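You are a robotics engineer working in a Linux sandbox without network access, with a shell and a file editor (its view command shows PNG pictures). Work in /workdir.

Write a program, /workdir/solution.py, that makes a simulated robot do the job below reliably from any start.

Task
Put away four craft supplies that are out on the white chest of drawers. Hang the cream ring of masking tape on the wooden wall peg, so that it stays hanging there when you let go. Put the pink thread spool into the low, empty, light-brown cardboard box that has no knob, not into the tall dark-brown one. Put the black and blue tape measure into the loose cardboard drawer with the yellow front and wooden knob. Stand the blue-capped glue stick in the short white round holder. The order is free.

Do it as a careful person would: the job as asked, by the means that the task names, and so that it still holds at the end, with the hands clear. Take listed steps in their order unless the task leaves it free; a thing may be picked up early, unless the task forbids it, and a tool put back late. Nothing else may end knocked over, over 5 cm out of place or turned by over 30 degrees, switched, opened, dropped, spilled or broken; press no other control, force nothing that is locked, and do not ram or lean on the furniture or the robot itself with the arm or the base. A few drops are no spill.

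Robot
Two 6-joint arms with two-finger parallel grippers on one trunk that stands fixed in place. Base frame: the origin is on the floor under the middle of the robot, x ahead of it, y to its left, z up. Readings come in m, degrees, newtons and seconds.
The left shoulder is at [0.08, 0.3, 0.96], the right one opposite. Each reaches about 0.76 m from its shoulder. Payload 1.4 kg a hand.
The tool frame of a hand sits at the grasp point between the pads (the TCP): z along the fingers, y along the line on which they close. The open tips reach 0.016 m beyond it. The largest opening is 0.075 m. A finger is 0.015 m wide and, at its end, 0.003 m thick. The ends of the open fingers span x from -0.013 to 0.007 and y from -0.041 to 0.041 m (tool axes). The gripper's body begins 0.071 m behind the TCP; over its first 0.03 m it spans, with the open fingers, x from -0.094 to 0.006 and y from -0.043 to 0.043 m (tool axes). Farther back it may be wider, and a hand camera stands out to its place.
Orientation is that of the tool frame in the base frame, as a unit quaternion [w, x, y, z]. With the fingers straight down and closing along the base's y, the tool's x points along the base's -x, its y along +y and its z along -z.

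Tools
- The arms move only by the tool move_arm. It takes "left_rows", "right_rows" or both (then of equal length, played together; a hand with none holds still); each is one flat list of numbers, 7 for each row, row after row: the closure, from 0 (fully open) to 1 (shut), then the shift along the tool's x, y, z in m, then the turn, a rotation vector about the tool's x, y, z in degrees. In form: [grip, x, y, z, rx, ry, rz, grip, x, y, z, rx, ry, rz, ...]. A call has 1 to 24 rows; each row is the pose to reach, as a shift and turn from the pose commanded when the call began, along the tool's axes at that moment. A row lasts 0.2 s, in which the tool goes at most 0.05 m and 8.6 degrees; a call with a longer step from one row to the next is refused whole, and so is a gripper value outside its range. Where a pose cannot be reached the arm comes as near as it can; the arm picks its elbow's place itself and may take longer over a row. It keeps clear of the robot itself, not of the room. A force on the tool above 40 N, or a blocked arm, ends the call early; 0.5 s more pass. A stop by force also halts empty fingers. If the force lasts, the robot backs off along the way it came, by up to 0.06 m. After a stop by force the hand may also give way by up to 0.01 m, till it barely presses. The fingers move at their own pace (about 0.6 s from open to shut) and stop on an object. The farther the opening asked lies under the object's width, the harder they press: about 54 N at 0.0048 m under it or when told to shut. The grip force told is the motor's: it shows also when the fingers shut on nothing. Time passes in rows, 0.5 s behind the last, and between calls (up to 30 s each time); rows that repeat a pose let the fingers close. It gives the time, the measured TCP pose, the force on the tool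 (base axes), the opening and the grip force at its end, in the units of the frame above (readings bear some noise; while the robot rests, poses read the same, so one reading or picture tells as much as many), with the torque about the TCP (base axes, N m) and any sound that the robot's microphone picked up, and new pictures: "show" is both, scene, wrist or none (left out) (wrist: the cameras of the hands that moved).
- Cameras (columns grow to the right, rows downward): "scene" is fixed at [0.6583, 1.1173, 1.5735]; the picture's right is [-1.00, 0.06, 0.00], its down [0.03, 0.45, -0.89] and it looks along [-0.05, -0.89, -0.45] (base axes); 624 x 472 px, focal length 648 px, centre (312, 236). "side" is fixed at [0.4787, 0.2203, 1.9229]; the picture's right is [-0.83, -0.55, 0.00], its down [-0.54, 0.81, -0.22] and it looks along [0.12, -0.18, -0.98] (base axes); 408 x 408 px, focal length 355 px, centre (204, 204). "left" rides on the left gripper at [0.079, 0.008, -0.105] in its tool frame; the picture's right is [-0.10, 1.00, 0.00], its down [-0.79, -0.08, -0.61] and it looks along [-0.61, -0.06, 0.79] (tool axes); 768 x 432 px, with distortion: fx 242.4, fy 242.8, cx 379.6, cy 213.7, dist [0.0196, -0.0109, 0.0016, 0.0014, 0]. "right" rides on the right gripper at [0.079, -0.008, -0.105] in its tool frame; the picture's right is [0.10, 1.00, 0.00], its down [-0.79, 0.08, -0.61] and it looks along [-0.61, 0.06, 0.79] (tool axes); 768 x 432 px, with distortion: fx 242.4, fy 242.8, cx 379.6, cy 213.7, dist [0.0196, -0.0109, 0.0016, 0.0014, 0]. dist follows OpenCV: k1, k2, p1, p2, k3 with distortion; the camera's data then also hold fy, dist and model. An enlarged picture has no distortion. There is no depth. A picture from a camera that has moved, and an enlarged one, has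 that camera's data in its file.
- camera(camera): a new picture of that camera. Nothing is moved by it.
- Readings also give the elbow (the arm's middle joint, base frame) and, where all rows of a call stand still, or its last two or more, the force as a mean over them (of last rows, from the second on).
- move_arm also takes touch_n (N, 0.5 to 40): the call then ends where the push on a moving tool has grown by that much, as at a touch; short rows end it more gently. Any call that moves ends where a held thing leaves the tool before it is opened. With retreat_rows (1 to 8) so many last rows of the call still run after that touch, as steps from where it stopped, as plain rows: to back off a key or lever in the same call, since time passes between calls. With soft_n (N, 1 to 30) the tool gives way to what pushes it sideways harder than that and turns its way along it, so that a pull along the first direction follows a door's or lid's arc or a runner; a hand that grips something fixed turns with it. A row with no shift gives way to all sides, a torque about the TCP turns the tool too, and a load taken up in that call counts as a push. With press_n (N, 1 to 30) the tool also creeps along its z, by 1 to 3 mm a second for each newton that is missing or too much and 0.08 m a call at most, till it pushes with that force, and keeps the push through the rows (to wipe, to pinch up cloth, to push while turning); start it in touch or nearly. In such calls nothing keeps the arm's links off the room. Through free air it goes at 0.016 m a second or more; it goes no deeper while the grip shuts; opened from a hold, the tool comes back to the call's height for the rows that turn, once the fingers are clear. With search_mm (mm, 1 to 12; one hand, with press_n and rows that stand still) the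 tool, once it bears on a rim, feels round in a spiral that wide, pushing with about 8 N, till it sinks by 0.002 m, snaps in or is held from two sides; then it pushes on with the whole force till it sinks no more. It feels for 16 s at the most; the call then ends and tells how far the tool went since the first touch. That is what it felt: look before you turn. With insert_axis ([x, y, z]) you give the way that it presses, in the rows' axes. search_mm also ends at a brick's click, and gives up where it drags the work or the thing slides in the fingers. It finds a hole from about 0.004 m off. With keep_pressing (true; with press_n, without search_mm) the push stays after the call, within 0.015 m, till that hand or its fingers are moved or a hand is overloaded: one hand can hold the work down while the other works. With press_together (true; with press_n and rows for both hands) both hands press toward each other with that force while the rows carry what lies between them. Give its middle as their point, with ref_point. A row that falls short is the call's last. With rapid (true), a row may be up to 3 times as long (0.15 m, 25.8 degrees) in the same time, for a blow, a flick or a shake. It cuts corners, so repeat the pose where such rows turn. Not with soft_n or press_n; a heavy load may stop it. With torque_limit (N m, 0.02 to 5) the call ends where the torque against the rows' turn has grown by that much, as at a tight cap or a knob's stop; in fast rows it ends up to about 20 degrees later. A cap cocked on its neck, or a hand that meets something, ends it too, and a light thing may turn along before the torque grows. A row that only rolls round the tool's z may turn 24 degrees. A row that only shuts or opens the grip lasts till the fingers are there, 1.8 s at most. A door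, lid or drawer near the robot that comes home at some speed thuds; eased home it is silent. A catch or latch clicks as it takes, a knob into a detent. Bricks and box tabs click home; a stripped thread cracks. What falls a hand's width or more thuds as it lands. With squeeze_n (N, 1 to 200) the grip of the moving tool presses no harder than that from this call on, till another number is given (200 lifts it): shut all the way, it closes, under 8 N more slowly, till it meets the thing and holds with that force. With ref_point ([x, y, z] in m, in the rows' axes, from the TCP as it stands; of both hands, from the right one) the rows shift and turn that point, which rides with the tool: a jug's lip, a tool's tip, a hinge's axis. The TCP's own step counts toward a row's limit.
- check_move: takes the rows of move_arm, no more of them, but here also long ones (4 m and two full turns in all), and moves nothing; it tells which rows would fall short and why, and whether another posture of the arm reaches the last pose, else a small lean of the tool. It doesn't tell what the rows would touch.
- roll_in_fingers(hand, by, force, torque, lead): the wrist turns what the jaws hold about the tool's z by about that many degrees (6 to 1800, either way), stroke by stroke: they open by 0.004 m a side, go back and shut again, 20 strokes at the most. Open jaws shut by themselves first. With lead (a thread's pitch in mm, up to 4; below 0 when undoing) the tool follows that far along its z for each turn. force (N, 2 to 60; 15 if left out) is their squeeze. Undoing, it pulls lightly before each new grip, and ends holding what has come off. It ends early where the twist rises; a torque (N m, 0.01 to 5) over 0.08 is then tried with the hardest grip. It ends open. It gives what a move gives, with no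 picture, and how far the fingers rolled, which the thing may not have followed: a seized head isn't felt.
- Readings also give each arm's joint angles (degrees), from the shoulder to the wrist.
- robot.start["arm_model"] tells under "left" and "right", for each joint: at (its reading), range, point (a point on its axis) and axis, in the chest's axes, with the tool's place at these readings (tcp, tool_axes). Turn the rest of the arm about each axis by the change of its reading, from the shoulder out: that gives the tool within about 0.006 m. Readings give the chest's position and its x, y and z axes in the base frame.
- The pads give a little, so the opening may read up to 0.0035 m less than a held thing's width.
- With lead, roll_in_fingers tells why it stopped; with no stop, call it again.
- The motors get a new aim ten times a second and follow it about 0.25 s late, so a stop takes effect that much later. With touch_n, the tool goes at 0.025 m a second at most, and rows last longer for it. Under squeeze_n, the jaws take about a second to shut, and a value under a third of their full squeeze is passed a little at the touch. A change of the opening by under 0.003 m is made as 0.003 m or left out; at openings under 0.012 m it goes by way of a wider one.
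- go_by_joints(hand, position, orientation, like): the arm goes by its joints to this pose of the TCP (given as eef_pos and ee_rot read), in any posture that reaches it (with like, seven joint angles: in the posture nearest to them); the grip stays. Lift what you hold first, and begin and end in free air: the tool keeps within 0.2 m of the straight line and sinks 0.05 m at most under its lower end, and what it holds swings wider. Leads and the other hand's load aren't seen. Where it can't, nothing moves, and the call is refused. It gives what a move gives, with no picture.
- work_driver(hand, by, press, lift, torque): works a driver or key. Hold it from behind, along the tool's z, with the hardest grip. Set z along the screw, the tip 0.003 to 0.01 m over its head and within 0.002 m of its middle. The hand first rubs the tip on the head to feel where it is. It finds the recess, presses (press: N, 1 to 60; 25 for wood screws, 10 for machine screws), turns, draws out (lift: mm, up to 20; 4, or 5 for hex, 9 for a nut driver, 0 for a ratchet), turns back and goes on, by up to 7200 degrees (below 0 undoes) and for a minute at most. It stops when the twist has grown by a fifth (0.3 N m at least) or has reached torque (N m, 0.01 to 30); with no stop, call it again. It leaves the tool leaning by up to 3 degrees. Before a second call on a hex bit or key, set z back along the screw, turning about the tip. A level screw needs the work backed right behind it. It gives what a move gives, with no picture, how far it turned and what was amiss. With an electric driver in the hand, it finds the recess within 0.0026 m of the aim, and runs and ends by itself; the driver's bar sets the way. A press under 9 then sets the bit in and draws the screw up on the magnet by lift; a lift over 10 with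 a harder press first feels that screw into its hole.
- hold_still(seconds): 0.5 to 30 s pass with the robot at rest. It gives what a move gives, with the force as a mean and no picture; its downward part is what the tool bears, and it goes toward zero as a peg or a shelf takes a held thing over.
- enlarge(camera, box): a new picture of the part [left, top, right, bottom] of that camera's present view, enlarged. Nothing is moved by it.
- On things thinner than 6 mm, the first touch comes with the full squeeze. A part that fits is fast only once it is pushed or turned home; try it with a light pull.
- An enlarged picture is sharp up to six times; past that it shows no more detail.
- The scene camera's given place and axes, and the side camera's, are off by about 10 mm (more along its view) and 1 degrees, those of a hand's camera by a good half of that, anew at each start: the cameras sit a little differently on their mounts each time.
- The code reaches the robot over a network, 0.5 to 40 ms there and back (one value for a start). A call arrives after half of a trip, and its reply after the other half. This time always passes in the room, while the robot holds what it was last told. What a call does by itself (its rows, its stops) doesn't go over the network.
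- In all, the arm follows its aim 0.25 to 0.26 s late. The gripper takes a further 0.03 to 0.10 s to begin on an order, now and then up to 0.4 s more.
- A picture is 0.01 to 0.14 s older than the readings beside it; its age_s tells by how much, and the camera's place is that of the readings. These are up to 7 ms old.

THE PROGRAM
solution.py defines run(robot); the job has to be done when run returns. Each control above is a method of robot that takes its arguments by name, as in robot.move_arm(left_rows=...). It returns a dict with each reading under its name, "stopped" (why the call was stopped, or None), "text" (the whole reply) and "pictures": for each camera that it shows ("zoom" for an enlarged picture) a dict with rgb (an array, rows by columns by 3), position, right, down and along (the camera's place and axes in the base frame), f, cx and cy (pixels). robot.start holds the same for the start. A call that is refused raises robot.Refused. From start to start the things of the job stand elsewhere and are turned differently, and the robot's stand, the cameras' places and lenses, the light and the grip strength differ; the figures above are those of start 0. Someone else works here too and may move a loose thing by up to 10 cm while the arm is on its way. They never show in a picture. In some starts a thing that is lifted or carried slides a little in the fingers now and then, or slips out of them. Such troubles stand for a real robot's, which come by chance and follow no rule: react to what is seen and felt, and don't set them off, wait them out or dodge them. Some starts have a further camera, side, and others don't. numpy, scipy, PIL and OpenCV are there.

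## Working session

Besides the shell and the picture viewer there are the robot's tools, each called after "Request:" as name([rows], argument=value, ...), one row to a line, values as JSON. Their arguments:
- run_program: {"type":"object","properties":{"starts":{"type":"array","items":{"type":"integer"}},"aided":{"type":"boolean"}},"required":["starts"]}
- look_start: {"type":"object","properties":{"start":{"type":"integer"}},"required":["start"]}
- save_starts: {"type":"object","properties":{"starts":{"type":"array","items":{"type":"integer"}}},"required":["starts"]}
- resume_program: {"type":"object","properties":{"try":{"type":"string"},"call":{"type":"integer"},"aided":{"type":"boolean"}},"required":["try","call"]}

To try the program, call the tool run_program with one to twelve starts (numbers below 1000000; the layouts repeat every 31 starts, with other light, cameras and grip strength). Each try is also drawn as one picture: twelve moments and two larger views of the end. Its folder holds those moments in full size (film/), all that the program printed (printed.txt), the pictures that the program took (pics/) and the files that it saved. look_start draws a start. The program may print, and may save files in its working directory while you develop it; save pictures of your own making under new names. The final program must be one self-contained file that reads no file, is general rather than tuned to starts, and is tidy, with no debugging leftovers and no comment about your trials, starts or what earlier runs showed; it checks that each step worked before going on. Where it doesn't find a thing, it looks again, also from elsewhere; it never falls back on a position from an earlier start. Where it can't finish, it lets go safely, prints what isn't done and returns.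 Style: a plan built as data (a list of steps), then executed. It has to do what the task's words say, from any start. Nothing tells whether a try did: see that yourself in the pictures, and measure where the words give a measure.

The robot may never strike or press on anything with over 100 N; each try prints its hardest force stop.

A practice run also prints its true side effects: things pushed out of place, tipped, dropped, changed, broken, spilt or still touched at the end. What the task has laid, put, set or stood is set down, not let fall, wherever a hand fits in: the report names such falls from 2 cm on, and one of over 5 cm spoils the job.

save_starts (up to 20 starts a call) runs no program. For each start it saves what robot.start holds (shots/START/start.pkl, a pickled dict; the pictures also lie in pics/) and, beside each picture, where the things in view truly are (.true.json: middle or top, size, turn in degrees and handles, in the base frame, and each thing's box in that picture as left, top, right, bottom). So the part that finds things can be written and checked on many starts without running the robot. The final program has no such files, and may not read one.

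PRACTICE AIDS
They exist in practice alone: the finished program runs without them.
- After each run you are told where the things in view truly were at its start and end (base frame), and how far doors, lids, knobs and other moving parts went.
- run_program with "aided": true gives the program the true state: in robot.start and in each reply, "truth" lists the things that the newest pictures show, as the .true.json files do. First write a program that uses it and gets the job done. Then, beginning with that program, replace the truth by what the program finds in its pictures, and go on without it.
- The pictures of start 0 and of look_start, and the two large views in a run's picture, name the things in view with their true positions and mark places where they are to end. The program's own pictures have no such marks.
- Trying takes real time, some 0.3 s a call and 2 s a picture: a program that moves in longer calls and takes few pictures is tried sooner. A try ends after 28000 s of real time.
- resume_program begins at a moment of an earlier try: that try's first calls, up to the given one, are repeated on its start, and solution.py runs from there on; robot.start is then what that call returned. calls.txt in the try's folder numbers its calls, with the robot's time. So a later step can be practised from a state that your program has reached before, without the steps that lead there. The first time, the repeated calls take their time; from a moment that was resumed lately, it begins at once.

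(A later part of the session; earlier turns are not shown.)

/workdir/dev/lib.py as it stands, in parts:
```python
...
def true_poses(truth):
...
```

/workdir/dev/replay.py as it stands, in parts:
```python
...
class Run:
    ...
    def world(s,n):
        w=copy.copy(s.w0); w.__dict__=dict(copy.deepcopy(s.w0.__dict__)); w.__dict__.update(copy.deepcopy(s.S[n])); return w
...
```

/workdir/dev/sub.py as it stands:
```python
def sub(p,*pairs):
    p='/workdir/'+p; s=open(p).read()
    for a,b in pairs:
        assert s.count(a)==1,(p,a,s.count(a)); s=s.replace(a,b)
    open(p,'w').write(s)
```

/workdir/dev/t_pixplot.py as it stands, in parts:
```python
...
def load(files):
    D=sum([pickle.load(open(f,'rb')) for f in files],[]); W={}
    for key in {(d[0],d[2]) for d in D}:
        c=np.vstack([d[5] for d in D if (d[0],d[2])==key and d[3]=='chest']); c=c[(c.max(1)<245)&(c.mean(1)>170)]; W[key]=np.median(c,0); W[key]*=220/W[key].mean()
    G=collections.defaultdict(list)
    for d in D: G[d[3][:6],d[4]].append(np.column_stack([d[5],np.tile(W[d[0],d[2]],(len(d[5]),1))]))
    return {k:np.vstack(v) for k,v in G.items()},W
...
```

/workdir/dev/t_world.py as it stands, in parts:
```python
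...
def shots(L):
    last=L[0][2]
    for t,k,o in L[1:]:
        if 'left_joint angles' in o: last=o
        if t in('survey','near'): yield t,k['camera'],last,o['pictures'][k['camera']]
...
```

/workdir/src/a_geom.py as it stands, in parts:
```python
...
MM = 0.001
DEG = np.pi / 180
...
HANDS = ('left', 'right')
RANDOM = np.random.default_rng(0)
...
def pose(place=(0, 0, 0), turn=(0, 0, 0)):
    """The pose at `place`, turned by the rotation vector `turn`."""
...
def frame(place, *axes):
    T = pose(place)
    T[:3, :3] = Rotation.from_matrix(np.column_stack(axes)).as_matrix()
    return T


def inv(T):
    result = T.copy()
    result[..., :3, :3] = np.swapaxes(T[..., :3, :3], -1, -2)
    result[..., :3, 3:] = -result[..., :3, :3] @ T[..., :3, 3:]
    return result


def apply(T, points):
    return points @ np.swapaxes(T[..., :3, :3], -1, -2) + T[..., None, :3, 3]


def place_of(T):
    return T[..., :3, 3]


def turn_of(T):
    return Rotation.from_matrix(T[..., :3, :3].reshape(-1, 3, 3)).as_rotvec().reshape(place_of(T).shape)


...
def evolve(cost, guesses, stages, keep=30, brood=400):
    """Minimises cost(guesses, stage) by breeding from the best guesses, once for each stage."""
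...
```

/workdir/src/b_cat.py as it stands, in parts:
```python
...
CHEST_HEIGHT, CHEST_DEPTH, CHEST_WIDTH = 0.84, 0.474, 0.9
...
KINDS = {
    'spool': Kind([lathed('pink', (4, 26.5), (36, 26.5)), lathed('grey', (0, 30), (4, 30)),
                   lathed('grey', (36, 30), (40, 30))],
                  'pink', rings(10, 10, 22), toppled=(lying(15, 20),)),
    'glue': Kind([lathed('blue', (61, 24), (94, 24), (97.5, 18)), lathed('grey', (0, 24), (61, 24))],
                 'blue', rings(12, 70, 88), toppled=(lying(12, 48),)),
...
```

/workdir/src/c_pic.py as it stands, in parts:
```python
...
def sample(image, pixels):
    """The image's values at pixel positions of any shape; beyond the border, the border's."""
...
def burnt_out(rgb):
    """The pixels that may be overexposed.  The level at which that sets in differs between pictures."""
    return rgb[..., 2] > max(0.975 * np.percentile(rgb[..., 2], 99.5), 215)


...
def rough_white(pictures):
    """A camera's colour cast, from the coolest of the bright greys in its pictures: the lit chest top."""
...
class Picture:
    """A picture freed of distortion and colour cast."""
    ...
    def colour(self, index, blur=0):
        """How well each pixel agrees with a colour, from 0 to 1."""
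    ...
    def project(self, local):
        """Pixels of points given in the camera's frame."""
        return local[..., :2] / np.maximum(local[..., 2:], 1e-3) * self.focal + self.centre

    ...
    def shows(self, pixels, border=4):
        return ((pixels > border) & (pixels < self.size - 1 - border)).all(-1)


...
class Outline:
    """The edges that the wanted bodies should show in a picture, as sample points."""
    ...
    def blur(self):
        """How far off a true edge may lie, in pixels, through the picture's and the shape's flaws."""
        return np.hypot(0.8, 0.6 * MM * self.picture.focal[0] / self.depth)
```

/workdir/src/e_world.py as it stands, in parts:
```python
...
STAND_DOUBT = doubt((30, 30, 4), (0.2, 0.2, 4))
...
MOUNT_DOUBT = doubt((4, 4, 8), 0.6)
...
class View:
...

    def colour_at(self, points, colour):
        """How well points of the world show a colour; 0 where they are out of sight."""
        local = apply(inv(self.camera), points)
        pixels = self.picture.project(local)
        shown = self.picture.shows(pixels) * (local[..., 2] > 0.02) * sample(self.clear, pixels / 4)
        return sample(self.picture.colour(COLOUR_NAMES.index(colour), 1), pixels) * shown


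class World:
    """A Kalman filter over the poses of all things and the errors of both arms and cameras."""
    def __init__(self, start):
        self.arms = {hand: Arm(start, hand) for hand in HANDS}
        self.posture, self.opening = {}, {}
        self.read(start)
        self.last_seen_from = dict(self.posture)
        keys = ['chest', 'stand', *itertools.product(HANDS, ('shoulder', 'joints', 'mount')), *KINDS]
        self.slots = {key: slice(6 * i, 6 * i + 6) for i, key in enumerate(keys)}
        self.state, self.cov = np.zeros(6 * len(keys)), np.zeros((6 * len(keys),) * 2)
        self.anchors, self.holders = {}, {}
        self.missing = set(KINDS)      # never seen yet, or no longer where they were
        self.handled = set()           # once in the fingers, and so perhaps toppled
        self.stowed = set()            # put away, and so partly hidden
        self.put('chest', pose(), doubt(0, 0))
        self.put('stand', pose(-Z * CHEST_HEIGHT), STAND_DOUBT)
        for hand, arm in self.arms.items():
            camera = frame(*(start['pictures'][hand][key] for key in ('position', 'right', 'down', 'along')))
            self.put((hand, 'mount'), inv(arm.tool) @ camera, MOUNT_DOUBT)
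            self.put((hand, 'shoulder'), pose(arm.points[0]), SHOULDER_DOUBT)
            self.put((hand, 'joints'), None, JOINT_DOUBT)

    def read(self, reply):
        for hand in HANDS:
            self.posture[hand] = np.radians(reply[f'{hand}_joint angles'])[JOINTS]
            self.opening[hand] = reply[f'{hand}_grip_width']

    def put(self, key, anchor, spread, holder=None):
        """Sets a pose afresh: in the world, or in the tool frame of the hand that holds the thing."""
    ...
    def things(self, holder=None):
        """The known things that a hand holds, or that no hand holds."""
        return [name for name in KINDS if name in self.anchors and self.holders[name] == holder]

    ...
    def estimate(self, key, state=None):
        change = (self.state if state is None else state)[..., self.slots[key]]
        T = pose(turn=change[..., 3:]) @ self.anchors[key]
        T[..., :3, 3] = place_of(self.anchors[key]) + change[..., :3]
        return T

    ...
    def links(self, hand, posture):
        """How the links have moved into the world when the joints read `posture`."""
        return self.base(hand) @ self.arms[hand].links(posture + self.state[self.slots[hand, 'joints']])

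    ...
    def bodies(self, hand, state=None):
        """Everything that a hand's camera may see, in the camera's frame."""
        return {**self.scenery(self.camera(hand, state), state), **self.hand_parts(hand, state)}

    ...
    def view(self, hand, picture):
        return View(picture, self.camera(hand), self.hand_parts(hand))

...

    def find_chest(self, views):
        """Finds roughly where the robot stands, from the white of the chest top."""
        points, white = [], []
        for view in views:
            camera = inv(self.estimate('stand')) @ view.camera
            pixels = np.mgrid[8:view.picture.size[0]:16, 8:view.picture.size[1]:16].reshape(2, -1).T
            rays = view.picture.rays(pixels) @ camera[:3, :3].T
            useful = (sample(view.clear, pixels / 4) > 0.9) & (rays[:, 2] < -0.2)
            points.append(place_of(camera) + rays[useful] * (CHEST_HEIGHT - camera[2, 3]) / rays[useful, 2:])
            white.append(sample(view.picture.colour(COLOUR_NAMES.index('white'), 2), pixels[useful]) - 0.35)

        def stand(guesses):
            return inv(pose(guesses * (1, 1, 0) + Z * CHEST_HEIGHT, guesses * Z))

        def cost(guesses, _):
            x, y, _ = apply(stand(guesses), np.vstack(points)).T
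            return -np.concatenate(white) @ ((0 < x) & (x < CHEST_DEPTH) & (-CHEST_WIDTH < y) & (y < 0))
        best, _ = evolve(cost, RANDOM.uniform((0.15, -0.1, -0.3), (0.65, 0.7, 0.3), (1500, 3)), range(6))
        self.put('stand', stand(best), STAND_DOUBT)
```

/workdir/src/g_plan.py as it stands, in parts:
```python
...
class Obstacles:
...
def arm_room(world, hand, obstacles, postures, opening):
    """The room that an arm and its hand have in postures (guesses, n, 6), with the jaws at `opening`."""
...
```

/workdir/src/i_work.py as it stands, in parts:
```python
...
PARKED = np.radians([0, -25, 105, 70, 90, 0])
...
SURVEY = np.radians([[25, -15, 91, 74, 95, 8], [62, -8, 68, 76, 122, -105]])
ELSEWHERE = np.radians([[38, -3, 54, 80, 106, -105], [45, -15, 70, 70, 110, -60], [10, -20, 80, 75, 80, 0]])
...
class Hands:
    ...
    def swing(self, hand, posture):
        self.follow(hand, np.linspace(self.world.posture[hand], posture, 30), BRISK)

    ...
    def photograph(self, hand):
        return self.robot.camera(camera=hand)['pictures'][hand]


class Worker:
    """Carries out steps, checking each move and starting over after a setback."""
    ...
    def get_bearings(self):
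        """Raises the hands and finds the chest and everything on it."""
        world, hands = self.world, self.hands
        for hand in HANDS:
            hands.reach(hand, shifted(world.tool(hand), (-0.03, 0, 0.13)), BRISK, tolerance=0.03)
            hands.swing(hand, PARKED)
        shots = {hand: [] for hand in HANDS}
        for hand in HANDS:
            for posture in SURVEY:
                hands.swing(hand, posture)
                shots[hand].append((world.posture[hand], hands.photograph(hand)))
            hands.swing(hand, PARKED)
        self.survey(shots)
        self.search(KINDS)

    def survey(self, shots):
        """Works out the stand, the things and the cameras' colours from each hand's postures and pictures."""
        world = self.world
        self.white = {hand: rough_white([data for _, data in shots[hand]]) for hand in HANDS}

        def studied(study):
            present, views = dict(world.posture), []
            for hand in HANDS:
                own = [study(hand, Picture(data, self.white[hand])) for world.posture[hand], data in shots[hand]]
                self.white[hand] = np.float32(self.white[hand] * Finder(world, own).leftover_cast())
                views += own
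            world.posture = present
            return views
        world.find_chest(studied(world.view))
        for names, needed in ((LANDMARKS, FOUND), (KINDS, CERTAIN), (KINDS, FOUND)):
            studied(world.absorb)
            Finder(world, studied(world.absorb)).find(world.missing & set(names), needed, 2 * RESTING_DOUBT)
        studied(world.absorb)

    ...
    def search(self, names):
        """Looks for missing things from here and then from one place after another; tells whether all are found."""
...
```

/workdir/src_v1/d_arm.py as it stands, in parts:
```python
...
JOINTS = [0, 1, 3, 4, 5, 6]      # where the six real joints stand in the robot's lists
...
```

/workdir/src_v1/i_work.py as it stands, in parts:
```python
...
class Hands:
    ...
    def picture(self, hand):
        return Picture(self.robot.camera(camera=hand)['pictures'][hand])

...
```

```bash
cd /workdir; export OMP_NUM_THREADS=1 OPENBLAS_NUM_THREADS=1; cat dev/lib.py; cat > dev/t_chest.py <<'EOF'
import types
exec(open('/workdir/dev/replay.py').read())
d='/workdir/runs/'+sys.argv[1]; L=pickle.load(open(d+'/log.pkl','rb')); start=L[0][2]
W=Worker(types.SimpleNamespace(start=start)); w=W.world; shots={h:[] for h in HANDS}; k=0
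for t,kw,o in L[1:]:
    if 'left_joint angles' in o: w.read(o)
    if t=='camera':
        h=kw['camera']; shots[h].append((w.posture[h],o['pictures'][h])); k+=1
        if k==4: break
white={h:rough_white([D for _,D in shots[h]]) for h in HANDS}
V=[w.view(h,Picture(D,white[h])) for h in HANDS for w.posture[h],D in shots[h]]
w.find_chest(V); print(place_of(inv(w.estimate('stand'))),turn_of(inv(w.estimate('stand')))/DEG)
ims=[]
for h in HANDS:
    for w.posture[h],D in shots[h]:
        p=Picture(D,white[h]); im=np.ascontiguousarray(p.rgb[:,:,::-1].clip(0,255).astype(np.uint8))
        o=Outline(p,w.bodies(h),['chest'])
        for q in o.pixel.round().astype(int): im[q[1],q[0]]=(0,255,0)
        c=(p.colour(0,2)*255).astype(np.uint8)
        ims.append(np.hstack([im,np.dstack([c]*3)]))
cv2.imwrite('/workdir/view/a.png',np.vstack(ims))
EOF
python dev/t_chest.py 010_start94
```

```text
import pickle,glob,json,sys,os,time
for _f in sorted(glob.glob('/workdir/src/[a-z]_*.py')):
    if os.path.basename(_f)[0]<=os.environ.get('UPTO','z'): exec(compile(open(_f).read(),_f,'exec'))
np.set_printoptions(precision=3,suppress=True,linewidth=170)
NAMES={'masking tape':'ring','thread spool':'spool','brown cardboard box':'box','tape measure':'measure','unfitted cardboard drawer':'drawer','glue stick':'glue','short cardboard holder':'holder'}
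def true_poses(truth):
    out={}
    for t in truth:
        if t['name']=='wall peg': out['peg']=np.array(t['top'])
        n=NAMES.get(t['name'])
        if n and 'centre' in t:
            c=np.array(t['centre']); yaw=t['yaw']*DEG; c[2]=t['foot_top_z'][0]
            if n=='drawer': yaw-=np.pi/2; c[:2]-=0.008*np.array([np.cos(yaw),np.sin(yaw)])
            out[n]=pose(c,Z*yaw)
    return out
def overlay(pic,o,scale=1,im=None):
    im=cv2.resize(pic.rgb[:,:,::-1].clip(0,255).astype(np.uint8),None,fx=scale,fy=scale,interpolation=cv2.INTER_CUBIC) if im is None else im
    for p in o.pixel:
        u,v=((p+0.5)*scale).astype(int); im[v:v+1+(scale>1),u:u+1+(scale>1)]=(0,255,0)
    return im
def grid(ims,n,path):
    H=max(i.shape[0] for i in ims);W=max(i.shape[1] for i in ims); o=[]
    for i in ims:
        c=np.zeros((H,W,3),np.uint8); c[:i.shape[0],:i.shape[1]]=i; o.append(c)
    while len(o)%n:o.append(np.zeros_like(o[0]))
    cv2.imwrite(path,np.vstack([np.hstack(o[i:i+n]) for i in range(0,len(o),n)]))
def read_tool(o,h):
    w,x,y,z=o[h+'_ee_rot']; return pose(o[h+'_eef_pos'],Rotation.from_quat([x,y,z,w]).as_rotvec())
def nominal_mount(start,h):
    m=start['arm_model'][h]; d=start['pictures'][h]
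    return inv(frame(np.add(m['tcp'],start['chest position']),*m['tool_axes']))@frame(d['position'],d['right'],d['down'],d['along'])
[0.34  0.367 0.84 ] [ 0.     0.    -2.326]
```

View /workdir/view/a.png

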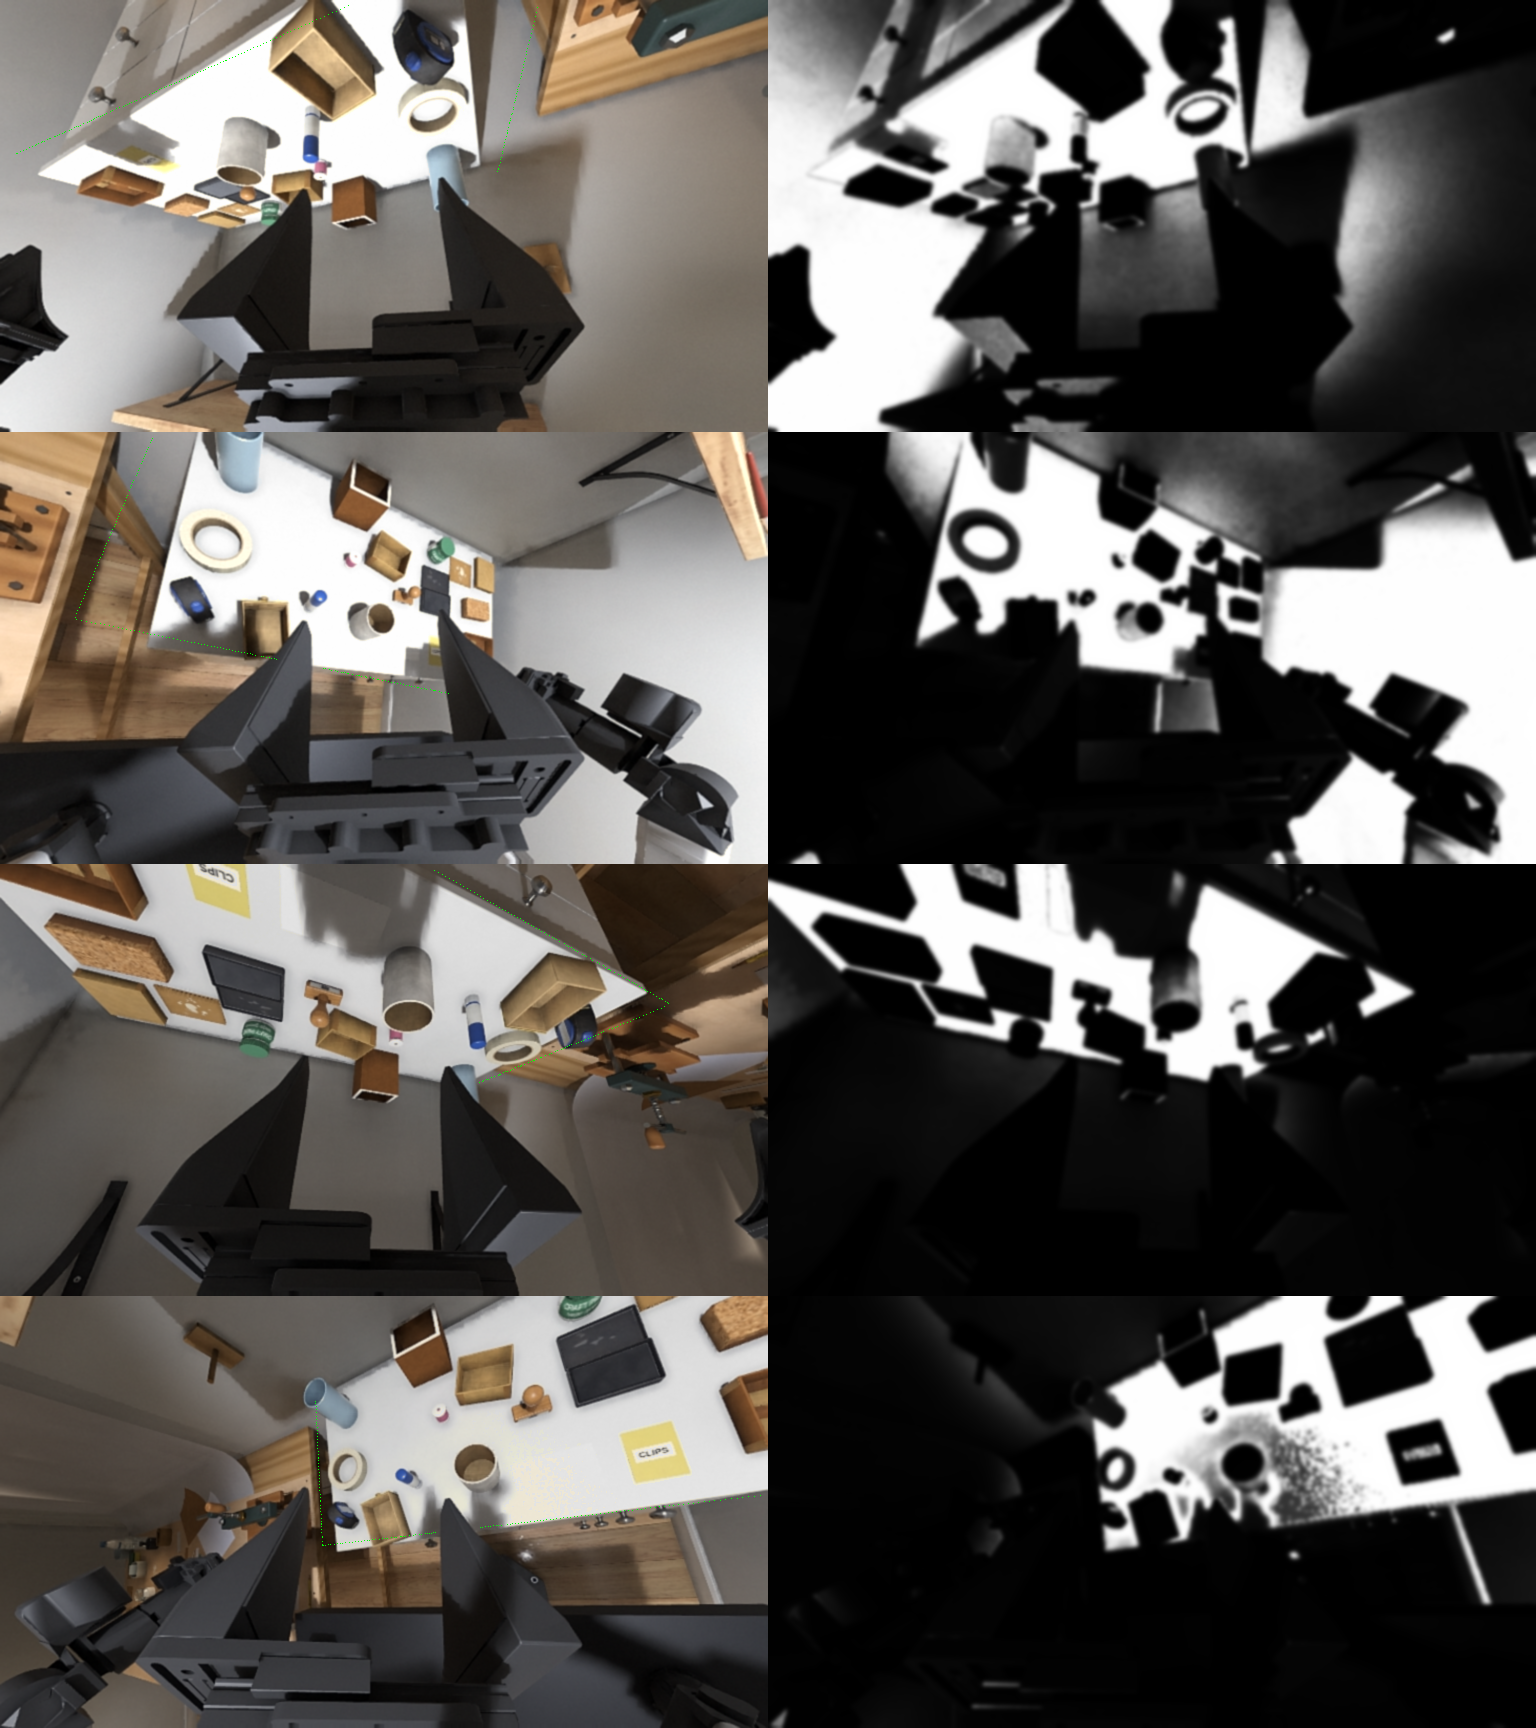

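```bash
cd /workdir; export OMP_NUM_THREADS=1 OPENBLAS_NUM_THREADS=1; cat > dev/mk_surv.py <<'EOF'
# caches the survey shots of all runs
import types
exec(open('/workdir/dev/replay.py').read())
os.makedirs('/workdir/view/surv',exist_ok=True)
for d in sorted(glob.glob('/workdir/runs/*')):
    out='/workdir/view/surv/'+os.path.basename(d)+'.pkl'
    if os.path.exists(out) or not os.path.exists(d+'/log.pkl'): continue
    L=pickle.load(open(d+'/log.pkl','rb')); start=L[0][2]; shots={h:[] for h in HANDS}; k=0; truth=list(start.get('truth') or []); last=start
    for t,kw,o in L[1:]:
        if 'left_joint angles' in o: last=o
        if t=='camera':
            h=kw['camera']; shots[h].append((np.radians(last[h+'_joint angles'])[JOINTS],o['pictures'][h])); k+=1; truth+=o.get('truth') or []
            if k==4: break
    last={k:v for k,v in last.items() if k!='pictures'}
    pickle.dump((start,shots,truth,last),open(out,'wb')); print(out)
EOF
python dev/mk_surv.py | wc -l
cat > dev/t_chest2.py <<'EOF'
import types
exec(open('/workdir/dev/replay.py').read())
def new_find(self, views, drop):
    points=np.moveaxis(np.mgrid[0.1:1:0.015,-0.9:0.7:0.015,CHEST_HEIGHT:1],0,-1).reshape(-1,3)
    votes=0
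    for view in views:
        local=apply(inv(view.camera)@self.estimate('stand'),points); pixels=view.picture.project(local)
        shown=view.picture.shows(pixels)*(local[:,2]>0.02)*sample(view.clear,pixels/4)
        tone=sample(view.picture.tone[...,0],pixels)
        white=sample(view.picture.colour(0,1),pixels)
        lit=np.percentile(tone[shown*white>0.5],80)
        votes=votes+shown*(white*(tone>lit-drop)-0.3)
    def stand(guesses):
        return inv(pose(guesses * (1, 1, 0) + Z * CHEST_HEIGHT, guesses * Z))
    def cost(guesses,_):
        x,y,_=apply(stand(guesses),points).T
        return -votes @ ((0 < x) & (x < CHEST_DEPTH) & (-CHEST_WIDTH/2 < y) & (y < 0))
    best, _ = evolve(cost, RANDOM.uniform((0.15, -0.1, -0.3), (0.65, 0.7, 0.3), (1000, 3)), range(6))
    return best
for f in sorted(glob.glob('/workdir/view/surv/*.pkl')):
    start,shots,truth,last=pickle.load(open(f,'rb')); w=World(start); w.read(last)
    TP=true_poses(truth); org=TP.pop('peg')-[0.792,0.255,1.121]+[0.368,0.1785,0.84] if 'peg' in TP else np.zeros(3)
    white={h:rough_white([D for _,D in shots[h]]) for h in HANDS}
    V=[w.view(h,Picture(D,white[h])) for h in HANDS for w.posture[h],D in shots[h]]
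    out=[]
    for drop in (100,20,12):
        b=new_find(w,V,drop); out.append('%4.0f %4.0f %4.1f |'%(*((b-org)[:2]/MM),b[2]/DEG))
    w.find_chest(V); T=inv(w.estimate('stand'))
    print(os.path.basename(f)[:-4].ljust(12),(org[:2]/MM).round(),'old %4.0f %4.0f %4.1f |'%(*((place_of(T)-org)[:2]/MM),turn_of(T)[2]/DEG),*out,flush=True)
EOF
python dev/t_chest2.py
```

```text
23Traceback (most recent call last):
  File "/workdir/dev/t_chest2.py", line 23, in <module>
    white={h:rough_white([D for _,D in shots[h]]) for h in HANDS}
             ~~~~~~~~~~~^^^^^^^^^^^^^^^^^^^^^^^^^
  File "/workdir/src/c_pic.py", line 56, in rough_white
    rgb = np.vstack([rgb[~burnt_out(rgb)] for rgb in blurred])
    return _nx.concatenate(arrs, 0, dtype=dtype, casting=casting)
           ~~~~~~~~~~~~~~~^^^^^^^^^^^^^^^^^^^^^^^^^^^^^^^^^^^^^^^
ValueError: need at least one array to concatenate
```

```bash
cd /workdir; export OMP_NUM_THREADS=1 OPENBLAS_NUM_THREADS=1; ls -la view/surv | head; rm view/surv/007_*; python dev/t_chest2.py
```

```text
total 132148
drwxr-xr-x 2 agent agent    4096 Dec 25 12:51 .
drwxr-xr-x 3 agent agent    4096 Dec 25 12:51 ..
-rw-r--r-- 1 agent agent 3385572 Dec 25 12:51 006_start8.pkl
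-rw-r--r-- 1 agent agent 5995129 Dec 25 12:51 007_start9.pkl
-rw-r--r-- 1 agent agent 5995040 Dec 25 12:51 008_start2.pkl
-rw-r--r-- 1 agent agent 5994726 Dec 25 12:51 008_start31.pkl
-rw-r--r-- 1 agent agent 5994733 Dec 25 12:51 008_start32.pkl
-rw-r--r-- 1 agent agent 5995022 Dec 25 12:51 008_start34.pkl
-rw-r--r-- 1 agent agent 5994969 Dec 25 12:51 008_start39.pklTraceback (most recent call last):
  File "/workdir/dev/t_chest2.py", line 23, in <module>
    white={h:rough_white([D for _,D in shots[h]]) for h in HANDS}
             ~~~~~~~~~~~^^^^^^^^^^^^^^^^^^^^^^^^^
  File "/workdir/src/c_pic.py", line 56, in rough_white
    rgb = np.vstack([rgb[~burnt_out(rgb)] for rgb in blurred])
    return _nx.concatenate(arrs, 0, dtype=dtype, casting=casting)
           ~~~~~~~~~~~~~~~^^^^^^^^^^^^^^^^^^^^^^^^^^^^^^^^^^^^^^^
ValueError: need at least one array to concatenate
```

```bash
cd /workdir; export OMP_NUM_THREADS=1 OPENBLAS_NUM_THREADS=1; rm view/surv/006_*; sed -i "s#glob.glob('/workdir/runs/\*')#glob.glob('/workdir/runs/00[7-9]*')+glob.glob('/workdir/runs/0[1-9]*')#" dev/mk_surv.py; python dev/mk_surv.py; python dev/t_chest2.py
```

```text
/workdir/view/surv/007_start9.pkl
007_start9   [368. 178.] old    2  -30 -0.2 |   -5 -170  2.2 |   -7 -194  5.1 |  -16 -198  5.9 |
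008_start2   [368. 178.] old   -6  -11  3.1 |    8 -159  2.9 |   10 -158  2.6 |   -8 -169  6.0 |
008_start31  [418. 228.] old   -1    8 -1.0 |  -11 -126  0.6 |   -3 -127  1.0 |   -3 -127  1.0 |
008_start32  [318. 278.] old    4   -1  0.3 |  -18 -150  6.5 |  -24 -151  6.8 |  -41 -169  9.5 |
008_start34  [368. 178.] old   -0   28 -3.2 |  -28 -108  1.5 |  -66 -156  8.4 |  -79 -163 10.2 |
008_start39  [318. 228.] old   -3    9 -0.5 |  -23 -128  1.4 |  -38 -159  6.9 |  -41 -159  6.7 |
008_start4   [368. 178.] old    3   -4 -1.3 |  -11 -136  0.7 |   -8 -142  2.7 |   -8 -157  2.9 |
008_start5   [368. 178.] old   15    7 -4.1 |   -2 -119 -2.1 |   -4 -135  0.5 |   -7 -137  1.0 |
008_start53  [368. 178.] old    6   -2 -3.3 |   -7 -137  1.0 |  -27 -137  0.8 |  -92 -316 27.0 |
009_start40  [368. 178.] old    2  -18 -0.8 |   -6 -169  1.8 |   -6 -194  4.9 |   -7 -194  5.2 |
009_start41  [368. 178.] old   13   20 -4.6 |   -1 -104 -2.2 |   -3 -120  0.4 |  -13 -122  1.1 |
009_start62  [418. 228.] old    5   12 -1.8 |   -6 -124  0.2 |   -3 -127  1.1 |   -3 -127  1.2 |
009_start65  [368. 178.] old   -1   19 -3.0 |  -28 -123  1.3 |  -27 -122  1.1 |  -90 -185 11.4 |
009_start70  [318. 228.] old   -7    6 -0.5 |  -14 -127  1.1 |  -23 -126  0.7 |  -47 -163  6.9 |
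009_start84  [368. 178.] old    2   -2 -2.3 |   -8 -139  1.3 |  -13 -137  1.0 |  -12 -152  1.0 |
010_start40  [368. 178.] old   -3  -22 -0.1 |   -4 -182  1.0 |   -6 -194  4.9 |  -10 -197  6.0 |
010_start41  [368. 178.] old   14   17 -4.5 |   -5 -120  0.3 |  -13 -122  1.1 |  -13 -107  1.2 |
010_start62  [418. 228.] old    9    9 -2.7 |   -9 -126  0.7 |   -3 -127  1.1 |   -2 -126  0.8 |
010_start65  [368. 178.] old   -3   15 -2.3 |  -27 -122  1.0 |  -77 -171  9.8 | -105 -200 14.4 |
010_start70  [318. 228.] old   -9    6 -0.3 |  -13 -127  0.9 |  -24 -126  0.7 |  -49 -162  6.8 |
010_start84  [368. 178.] old    6   -7 -2.8 |   -8 -138  1.1 |  -13 -136  0.7 |  -12 -151  0.7 |
010_start94  [318. 278.] old   17   87 -1.9 |    6 -117  1.3 |    7 -116  0.8 |  -24 -148  7.0 |
```

```bash
cd /workdir; export OMP_NUM_THREADS=1 OPENBLAS_NUM_THREADS=1; sed -i 's/ & (-CHEST_WIDTH\/2 < y) & (y < 0)/ \& (y < 0)/; s/-0.9:0.7:0.015/-0.45:0.7:0.012/; s/0.1:1:0.015/0.1:1:0.012/' dev/t_chest2.py; python dev/t_chest2.py
```

```text
007_start9   [368. 178.] old    2  -30 -0.2 |    0  -34  1.0 |  -17  -60  3.5 |    1 -167  2.0 |
008_start2   [368. 178.] old   -6  -11  3.1 |   -7  -12  3.4 |   -6  -23  3.5 |    0 -113  2.7 |
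008_start31  [418. 228.] old   -1    8 -1.0 |   -2   18 -2.0 |    9    6 -2.0 |   -2   -4 -0.5 |
008_start32  [318. 278.] old    4   -1  0.3 |   -2   12  0.9 |   15   -6 -0.4 |    1  -91 -0.2 |
008_start34  [368. 178.] old   -0   28 -3.2 |  -27   17  0.8 |  -10  -12 -2.6 |  -26 -113  0.2 |
008_start39  [318. 228.] old   -3    9 -0.5 |  -14   -7  0.9 |   -8   -5 -0.4 |  -10  -77 -0.3 |
008_start4   [368. 178.] old    3   -4 -1.3 |   -4  -10  0.7 |   -3  -10  0.6 |    0  -14  0.2 |
008_start5   [368. 178.] old   15    7 -4.1 |   11    4 -1.9 |   12   -4 -2.1 |   14  -72 -3.9 |
008_start53  [368. 178.] old    6   -2 -3.3 |  -10   -3 -0.9 |  -12  -13 -0.5 |  -27 -151  0.6 |
009_start40  [368. 178.] old    2  -18 -0.8 |    7  -18 -0.9 |   -2  -30  1.6 |  -16  -65  4.7 |
009_start41  [368. 178.] old   13   20 -4.6 |   19   21 -4.1 |    2   10 -2.4 |   10    3 -4.6 |
009_start62  [418. 228.] old    5   12 -1.8 |    9   19 -1.9 |   10   19 -2.1 |    9  -76 -2.4 |
009_start65  [368. 178.] old   -1   19 -3.0 |  -26    7  0.6 |  -10  -13 -2.4 |  -27 -125  0.2 |
009_start70  [318. 228.] old   -7    6 -0.5 |    1   12 -2.0 |   -9    3 -1.3 |  -25 -116  0.3 |
009_start84  [368. 178.] old    2   -2 -2.3 |   -3   -3 -1.3 |  -13   -4 -0.2 |  -12  -14 -0.4 |
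010_start40  [368. 178.] old   -3  -22 -0.1 |    1  -28  0.4 |   -2  -31  1.8 |  -20  -49  3.9 |
010_start41  [368. 178.] old   14   17 -4.5 |   22   22 -5.0 |    1   10 -2.3 |    6    1 -4.2 |
010_start62  [418. 228.] old    9    9 -2.7 |    8   17 -1.8 |   10   19 -2.0 |    9  -75 -2.6 |
010_start65  [368. 178.] old   -3   15 -2.3 |  -25    7  0.5 |  -22  -16 -0.5 |  -26 -125  0.3 |
010_start70  [318. 228.] old   -9    6 -0.3 |    2   13 -2.1 |  -21   -4 -0.3 |  -25 -115  0.2 |
010_start84  [368. 178.] old    6   -7 -2.8 |   -3   -3 -1.4 |  -12  -15 -0.2 |  -13  -14 -0.3 |
010_start94  [318. 278.] old   17   87 -1.9 |   11   24  0.6 |   -2   11  0.9 |   -0   13  0.5 |
```

```bash
cd /workdir; export OMP_NUM_THREADS=1 OPENBLAS_NUM_THREADS=1; cat > dev/t_chest3.py <<'EOF'
import types
exec(open('/workdir/dev/replay.py').read())
for f in sorted(glob.glob('/workdir/view/surv/*.pkl')):
    if '009' in f: continue
    start,shots,truth,last=pickle.load(open(f,'rb')); w=World(start); w.read(last)
    TP=true_poses(truth); org=TP.pop('peg')-[0.792,0.255,1.121]+[0.368,0.1785,0.84] if 'peg' in TP else np.zeros(3)
    white={h:rough_white([D for _,D in shots[h]]) for h in HANDS}
    V=[w.view(h,Picture(D,white[h])) for h in HANDS for w.posture[h],D in shots[h]]
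    P=np.moveaxis(np.mgrid[0:0.47:0.01,-0.16:0.16:0.005,0:1],0,-1)[:,:,0]+org
    out=[]
    for drop in (100,25):
        num=den=0
        for view in V:
            local=apply(inv(view.camera)@w.estimate('stand'),P); pixels=view.picture.project(local)
            shown=view.picture.shows(pixels)*(local[...,2]>0.02)*sample(view.clear,pixels/4)
            tone=sample(view.picture.tone[...,0],pixels); wh=sample(view.picture.colour(0,1),pixels)
            lit=np.percentile(tone[shown*wh>0.5],80)
            num=num+shown*wh*(tone>lit-drop); den=den+shown
        out.append(' '.join('%2.0f'%v for v in (100*num.sum(0)/den.sum(0)).reshape(-1,4).mean(1)))
    print(os.path.basename(f)[:-4].ljust(12),' | '.join(out))
EOF
python dev/t_chest3.py
```

```text
007_start9   47 42 46 39 40 46 38 14  7 11 12 11 12  9  3  2 | 44 37 41 35 36 41 31  7  0  0  0  0  0  0  0  0
008_start2   60 55 57 44 43 43 49 39 20 10  9  9  9  7  4  2 | 58 52 54 40 38 38 43 35 13  0  0  0  0  0  0  0
008_start31  63 64 54 48 44 42 42 50 33 12 18 25 25 20  6  5 | 61 61 49 43 39 35 36 46 28  0  0  0  0  0  0  0
008_start32  60 61 61 46 38 39 42 45 32 11  8  7  5  4  2  2 | 58 59 58 42 34 35 37 39 27  3  0  0  0  0  0  0
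008_start34  54 53 45 40 44 41 40 40 42 10  3  7  9  9  7  3 | 50 49 41 35 39 36 34 32 34  5  0  0  0  0  0  0
008_start39  65 63 49 50 42 36 38 53 20 14 15 14 11  5  2  2 | 63 61 45 45 37 32 34 44 14  3  0  0  0  0  0  0
008_start4   61 50 45 38 39 40 47 44 10 13 18 20 16 10  3  2 | 60 47 39 33 34 35 41 36  2  0  0  0  0  0  0  0
008_start5   65 51 53 52 41 39 54 52 23 28 29 19 18 15  4  3 | 63 49 48 48 36 35 48 43 18 19 12  0  0  0  0  0
008_start53  55 47 39 38 42 57 62 39 11  5  6  6  5  4  3  2 | 49 42 33 32 36 52 57 31  3  0  0  0  0  0  0  0
010_start40  51 43 47 43 39 44 54 14 14 19 19 18 18 13  7  8 | 48 37 42 38 34 39 45  3  0  0  0  0  0  0  0  0
010_start41  67 56 48 55 51 44 51 51 32 28 33 25 18 12  3  2 | 65 54 44 51 47 39 47 44 25 19 22  6  0  0  0  0
010_start62  62 60 49 48 42 42 41 51 34 13 15 20 22 19  8  4 | 60 58 46 44 38 37 36 47 30  6  4  2  0  0  0  0
010_start65  56 53 43 40 43 40 40 39 37  7  5 10 12 11  7  3 | 52 50 40 35 38 35 35 32 29  5  0  0  0  0  0  0
010_start70  65 65 50 46 42 37 40 55 27  9 12 12  9  4  2  2 | 63 63 47 41 37 32 35 50 18  0  0  0  0  0  0  0
010_start84  57 49 41 40 42 57 68 46 14 12 13 12 10  7  4  2 | 53 44 36 34 36 53 62 38  2  0  0  0  0  0  0  0
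010_start94  64 64 68 57 41 38 41 50 51 27 25 23 17 11  5  4 | 63 63 66 54 37 34 35 44 46 13  0  0  0  0  0  0
```

```bash
cd /workdir; export OMP_NUM_THREADS=1 OPENBLAS_NUM_THREADS=1; cat > /tmp/t.py <<'EOF'
exec(open('/workdir/dev/replay.py').read())
start,shots,truth,last=pickle.load(open('/workdir/view/surv/010_start94.pkl','rb'))
print({h:rough_white([D for _,D in shots[h]]) for h in HANDS})
D=shots['right'][1][1]; rgb=cv2.blur(np.float32(D['rgb']),(7,7))
print(np.percentile(cv2.GaussianBlur(np.float32(D['rgb']),(0,0),0.6)[...,2],[50,90,95,99,99.5,99.9]))
for u,v in [(350,120),(390,130),(430,150),(450,200),(520,190),(560,170),(600,170),(650,200),(700,100),(750,180),(500,30),(540,110)]: print(u,v,rgb[v,u])
D=shots['right'][0][1]; rgb=cv2.blur(np.float32(D['rgb']),(7,7))
print(np.percentile(cv2.GaussianBlur(np.float32(D['rgb']),(0,0),0.6)[...,2],[50,90,95,99,99.5,99.9]))
for u,v in [(480,60),(460,120),(360,130),(260,60),(180,60),(100,30),(560,180),(620,130)]: print(u,v,rgb[v,u])
EOF
python /tmp/t.py
```

```text
{'left': array([0.97 , 0.988, 1.042], dtype=float32), 'right': array([0.971, 0.981, 1.048], dtype=float32)}
[ 70.749 221.688 225.107 228.687 229.278 230.724]
350 120 [117.837 135.898 158.816]
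390 130 [200.49  202.939 216.898]
430 150 [210.204 212.551 221.735]
450 200 [196.102 197.245 198.306]
520 190 [230.878 226.816 223.51 ]
560 170 [232.041 227.51  223.98 ]
600 170 [231.735 228.469 225.02 ]
650 200 [230.265 228.959 225.367]
700 100 [216.592 218.612 228.531]
750 180 [229.163 230.531 228.143]
500 30 [203.857 206.02  220.551]
540 110 [145.837 107.     74.49 ]
[ 74.146 205.403 220.944 226.548 227.05  227.969]
480 60 [218.837 221.041 226.694]
460 120 [211.02  213.    225.796]
360 130 [208.449 209.51  223.265]
260 60 [207.776 209.857 221.918]
180 60 [201.102 202.796 217.   ]
100 30 [73.245 45.959 27.673]
560 180 [139.082 121.714 114.102]
620 130 [209.041 210.082 224.163]
```

```bash
cd /workdir; export OMP_NUM_THREADS=1 OPENBLAS_NUM_THREADS=1; cat > /tmp/e.py <<'EOF'
exec(open('/workdir/dev/sub.py').read())
sub('src/c_pic.py',("""    return rgb[..., 2] > max(0.975 * np.percentile(rgb[..., 2], 99.5), 215)
""","""    blue, least = (level > max(0.975 * np.percentile(level, 99.5), 215) for level in (rgb[..., 2], rgb.min(-1)))
    return blue | least
"""))
s=open('/workdir/src/e_world.py').read()
i=s.index('    def find_chest'); s=s[:i]+'''    def find_chest(self, views):
        """Finds roughly where the robot stands, from the white of the chest top, which outshines the wall."""
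        points = np.mgrid[0.1:1:0.012, -0.45:0.7:0.012, CHEST_HEIGHT:1].reshape(3, -1).T
        in_world, votes = apply(self.estimate('stand'), points), 0
        for view in views:
            pixels, shown = view.sight(in_world)
            brightness = sample(view.picture.tone[..., 0], pixels) - 999 * (shown < 0.5)
            votes += view.colour_at(in_world, 'white') * (brightness > np.percentile(brightness, 96) - 25) - 0.24 * shown

        def stand(guesses):
            return inv(pose(guesses * (1, 1, 0) + Z * CHEST_HEIGHT, guesses * Z))

        def cost(guesses, _):
            x, y, _ = apply(stand(guesses), points).T
            return -votes @ ((0 < x) & (x < CHEST_DEPTH) & (y < 0))
        best, _ = evolve(cost, RANDOM.uniform((0.15, -0.1, -0.3), (0.65, 0.7, 0.3), (1000, 3)), range(6))
        self.put('stand', stand(best), STAND_DOUBT)
'''
open('/workdir/src/e_world.py','w').write(s)
sub('src/e_world.py',('''    def colour_at(self, points, colour):
        """How well points of the world show a colour; 0 where they are out of sight."""
        local = apply(inv(self.camera), points)
        pixels = self.picture.project(local)
        shown = self.picture.shows(pixels) * (local[..., 2] > 0.02) * sample(self.clear, pixels / 4)
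''','''    def sight(self, points):
        """The pixels of points of the world, and whether they are in sight."""
        local = apply(inv(self.camera), points)
        pixels = self.picture.project(local)
        return pixels, self.picture.shows(pixels) * (local[..., 2] > 0.02) * sample(self.clear, pixels / 4)

    def colour_at(self, points, colour):
        """How well points of the world show a colour; 0 where they are out of sight."""
        pixels, shown = self.sight(points)
'''))
EOF
python /tmp/e.py; cat > dev/t_chest2.py <<'EOF'
import types
exec(open('/workdir/dev/replay.py').read())
for f in sorted(glob.glob('/workdir/view/surv/*.pkl')):
    start,shots,truth,last=pickle.load(open(f,'rb')); w=World(start); w.read(last)
    TP=true_poses(truth); org=TP.pop('peg')-[0.792,0.255,1.121]+[0.368,0.1785,0.84] if 'peg' in TP else np.zeros(3)
    white={h:rough_white([D for _,D in shots[h]]) for h in HANDS}
    V=[w.view(h,Picture(D,white[h])) for h in HANDS for w.posture[h],D in shots[h]]
    w.find_chest(V); T=inv(w.estimate('stand'))
    print(os.path.basename(f)[:-4].ljust(12),(org[:2]/MM).round(),'%4.0f %4.0f %4.1f |'%(*((place_of(T)-org)[:2]/MM),turn_of(T)[2]/DEG),flush=True)
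EOF
python dev/t_chest2.py
```

```text
007_start9   [368. 178.]   -2  -38  1.9 |
008_start2   [368. 178.]   -7  -13  3.6 |
008_start31  [418. 228.]   10   18 -2.0 |
008_start32  [318. 278.]    2   11  1.1 |
008_start34  [368. 178.]  -12   15 -1.0 |
008_start39  [318. 228.]   -8   -3 -0.5 |
008_start4   [368. 178.]    0   -7  0.2 |
008_start5   [368. 178.]   13   -2 -2.3 |
008_start53  [368. 178.]  -11   -2 -0.7 |
009_start40  [368. 178.]   -2  -30  1.6 |
009_start41  [368. 178.]    8   20 -4.0 |
009_start62  [418. 228.]   10   19 -2.0 |
009_start65  [368. 178.]  -22   11 -0.5 |
009_start70  [318. 228.]  -12   -1 -0.8 |
009_start84  [368. 178.]  -12  -16  0.7 |
010_start40  [368. 178.]   -1  -27  1.2 |
010_start41  [368. 178.]    2   11 -2.4 |
010_start62  [418. 228.]    9   17 -2.0 |
010_start65  [368. 178.]  -28    7  0.2 |
010_start70  [318. 228.]  -11    7 -1.1 |
010_start84  [368. 178.]  -11   -9  0.5 |
010_start94  [318. 278.]   -1   12  0.7 |
```

```bash
cd /workdir; export OMP_NUM_THREADS=1 OPENBLAS_NUM_THREADS=1; cat > /tmp/e.py <<'EOF'
exec(open('/workdir/dev/sub.py').read())
sub('src/e_world.py',('''        self.last_seen_from = dict(self.posture)
        keys = ['chest', 'stand', *itertools.product(HANDS, ('shoulder', 'joints', 'mount')), *KINDS]
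''','''        self.last_seen_from = dict(self.posture)
        self.cameras_at_start = {hand: frame(*(start['pictures'][hand][key] for key in ('position', 'right', 'down', 'along')))
                                 for hand in HANDS}
        self.start_afresh()

    def start_afresh(self):
        keys = ['chest', 'stand', *itertools.product(HANDS, ('shoulder', 'joints', 'mount')), *KINDS]
'''),('''            camera = frame(*(start['pictures'][hand][key] for key in ('position', 'right', 'down', 'along')))
            self.put((hand, 'mount'), inv(arm.tool) @ camera, MOUNT_DOUBT)
''','''            self.put((hand, 'mount'), inv(arm.tool) @ self.cameras_at_start[hand], MOUNT_DOUBT)
'''))
sub('src/i_work.py',('''        shots = {hand: [] for hand in HANDS}
        for hand in HANDS:
            for posture in SURVEY:
                hands.swing(hand, posture)
                shots[hand].append((world.posture[hand], hands.photograph(hand)))
            hands.swing(hand, PARKED)
        self.survey(shots)
        self.search(KINDS)
''','''        for postures in (SURVEY, ELSEWHERE):
            shots = {hand: [] for hand in HANDS}
            for hand in HANDS:
                for posture in postures:
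                    hands.swing(hand, posture)
                    shots[hand].append((world.posture[hand], hands.photograph(hand)))
                hands.swing(hand, PARKED)
            self.survey(shots)
            if len(world.missing) < len(KINDS) / 3:
                break
        self.search(KINDS)
'''),('''        world = self.world
        self.white = {hand: rough_white''','''        world = self.world
        world.start_afresh()
        self.white = {hand: rough_white'''))
EOF
python /tmp/e.py; cat > /tmp/t.py <<'EOF'
exec(open('/workdir/dev/replay.py').read())
for run in ('010_start94','010_start62','010_start70','010_start40'):
    R=Run(run); w=R.world(R.looks[0]); 
    for h in HANDS:
        for P in (SURVEY,ELSEWHERE):
            seq=[PARKED,*P,PARKED]; path=np.vstack([np.linspace(a,b,20) for a,b in zip(seq,seq[1:])])
            tools=w.links(h,path)[5]@w.arms[h].tool
            import builtins
            AMPLE=0.1
            print(run,h,'room',arm_room(w,h,Obstacles(w,w.things()),path[None],0.075).min().round(3),'tcp z',tools[:,2,3].min().round(3),'x',tools[:,0,3].max().round(3), place_of(tools[19::20][:-1]).round(2).tolist())
EOF
python /tmp/t.py
```

```text
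010_start94 left room 0.1 tcp z 0.219 x 0.043 [[-0.0, -0.15, 0.25], [0.02, -0.27, 0.41]]
010_start94 left room 0.08 tcp z 0.219 x 0.084 [[0.08, -0.19, 0.43], [0.03, -0.19, 0.41], [0.01, -0.12, 0.33]]
010_start94 right room 0.1 tcp z 0.226 x 0.019 [[-0.02, -0.54, 0.26], [-0.0, -0.43, 0.42]]
010_start94 right room 0.1 tcp z 0.226 x 0.059 [[0.06, -0.5, 0.44], [0.01, -0.5, 0.42], [-0.02, -0.57, 0.34]]
010_start62 left room 0.1 tcp z 0.231 x -0.081 [[-0.12, -0.03, 0.26], [-0.1, -0.14, 0.42]]
010_start62 left room 0.1 tcp z 0.231 x -0.041 [[-0.04, -0.06, 0.44], [-0.09, -0.06, 0.42], [-0.12, -0.0, 0.34]]
010_start62 right room 0.1 tcp z 0.232 x -0.08 [[-0.12, -0.43, 0.26], [-0.1, -0.32, 0.43]]
010_start62 right room 0.1 tcp z 0.232 x -0.042 [[-0.04, -0.39, 0.45], [-0.09, -0.39, 0.42], [-0.12, -0.46, 0.34]]
010_start70 left room 0.075 tcp z 0.235 x 0.015 [[-0.02, -0.03, 0.27], [-0.01, -0.14, 0.43]]
010_start70 left room 0.074 tcp z 0.235 x 0.054 [[0.05, -0.07, 0.45], [0.0, -0.06, 0.43], [-0.02, -0.0, 0.35]]
010_start70 right room 0.1 tcp z 0.232 x 0.017 [[-0.02, -0.43, 0.26], [-0.01, -0.32, 0.43]]
010_start70 right room 0.1 tcp z 0.232 x 0.057 [[0.06, -0.39, 0.45], [0.01, -0.39, 0.42], [-0.02, -0.46, 0.34]]
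010_start40 left room 0.083 tcp z 0.226 x -0.014 [[-0.06, 0.03, 0.26], [-0.04, -0.09, 0.42]]
010_start40 left room 0.085 tcp z 0.226 x 0.026 [[0.03, -0.01, 0.44], [-0.02, -0.01, 0.41], [-0.05, 0.05, 0.33]]
010_start40 right room 0.1 tcp z 0.235 x -0.027 [[-0.06, -0.37, 0.27], [-0.05, -0.26, 0.43]]
010_start40 right room 0.1 tcp z 0.235 x 0.012 [[0.01, -0.34, 0.45], [-0.04, -0.34, 0.43], [-0.06, -0.4, 0.35]]
```

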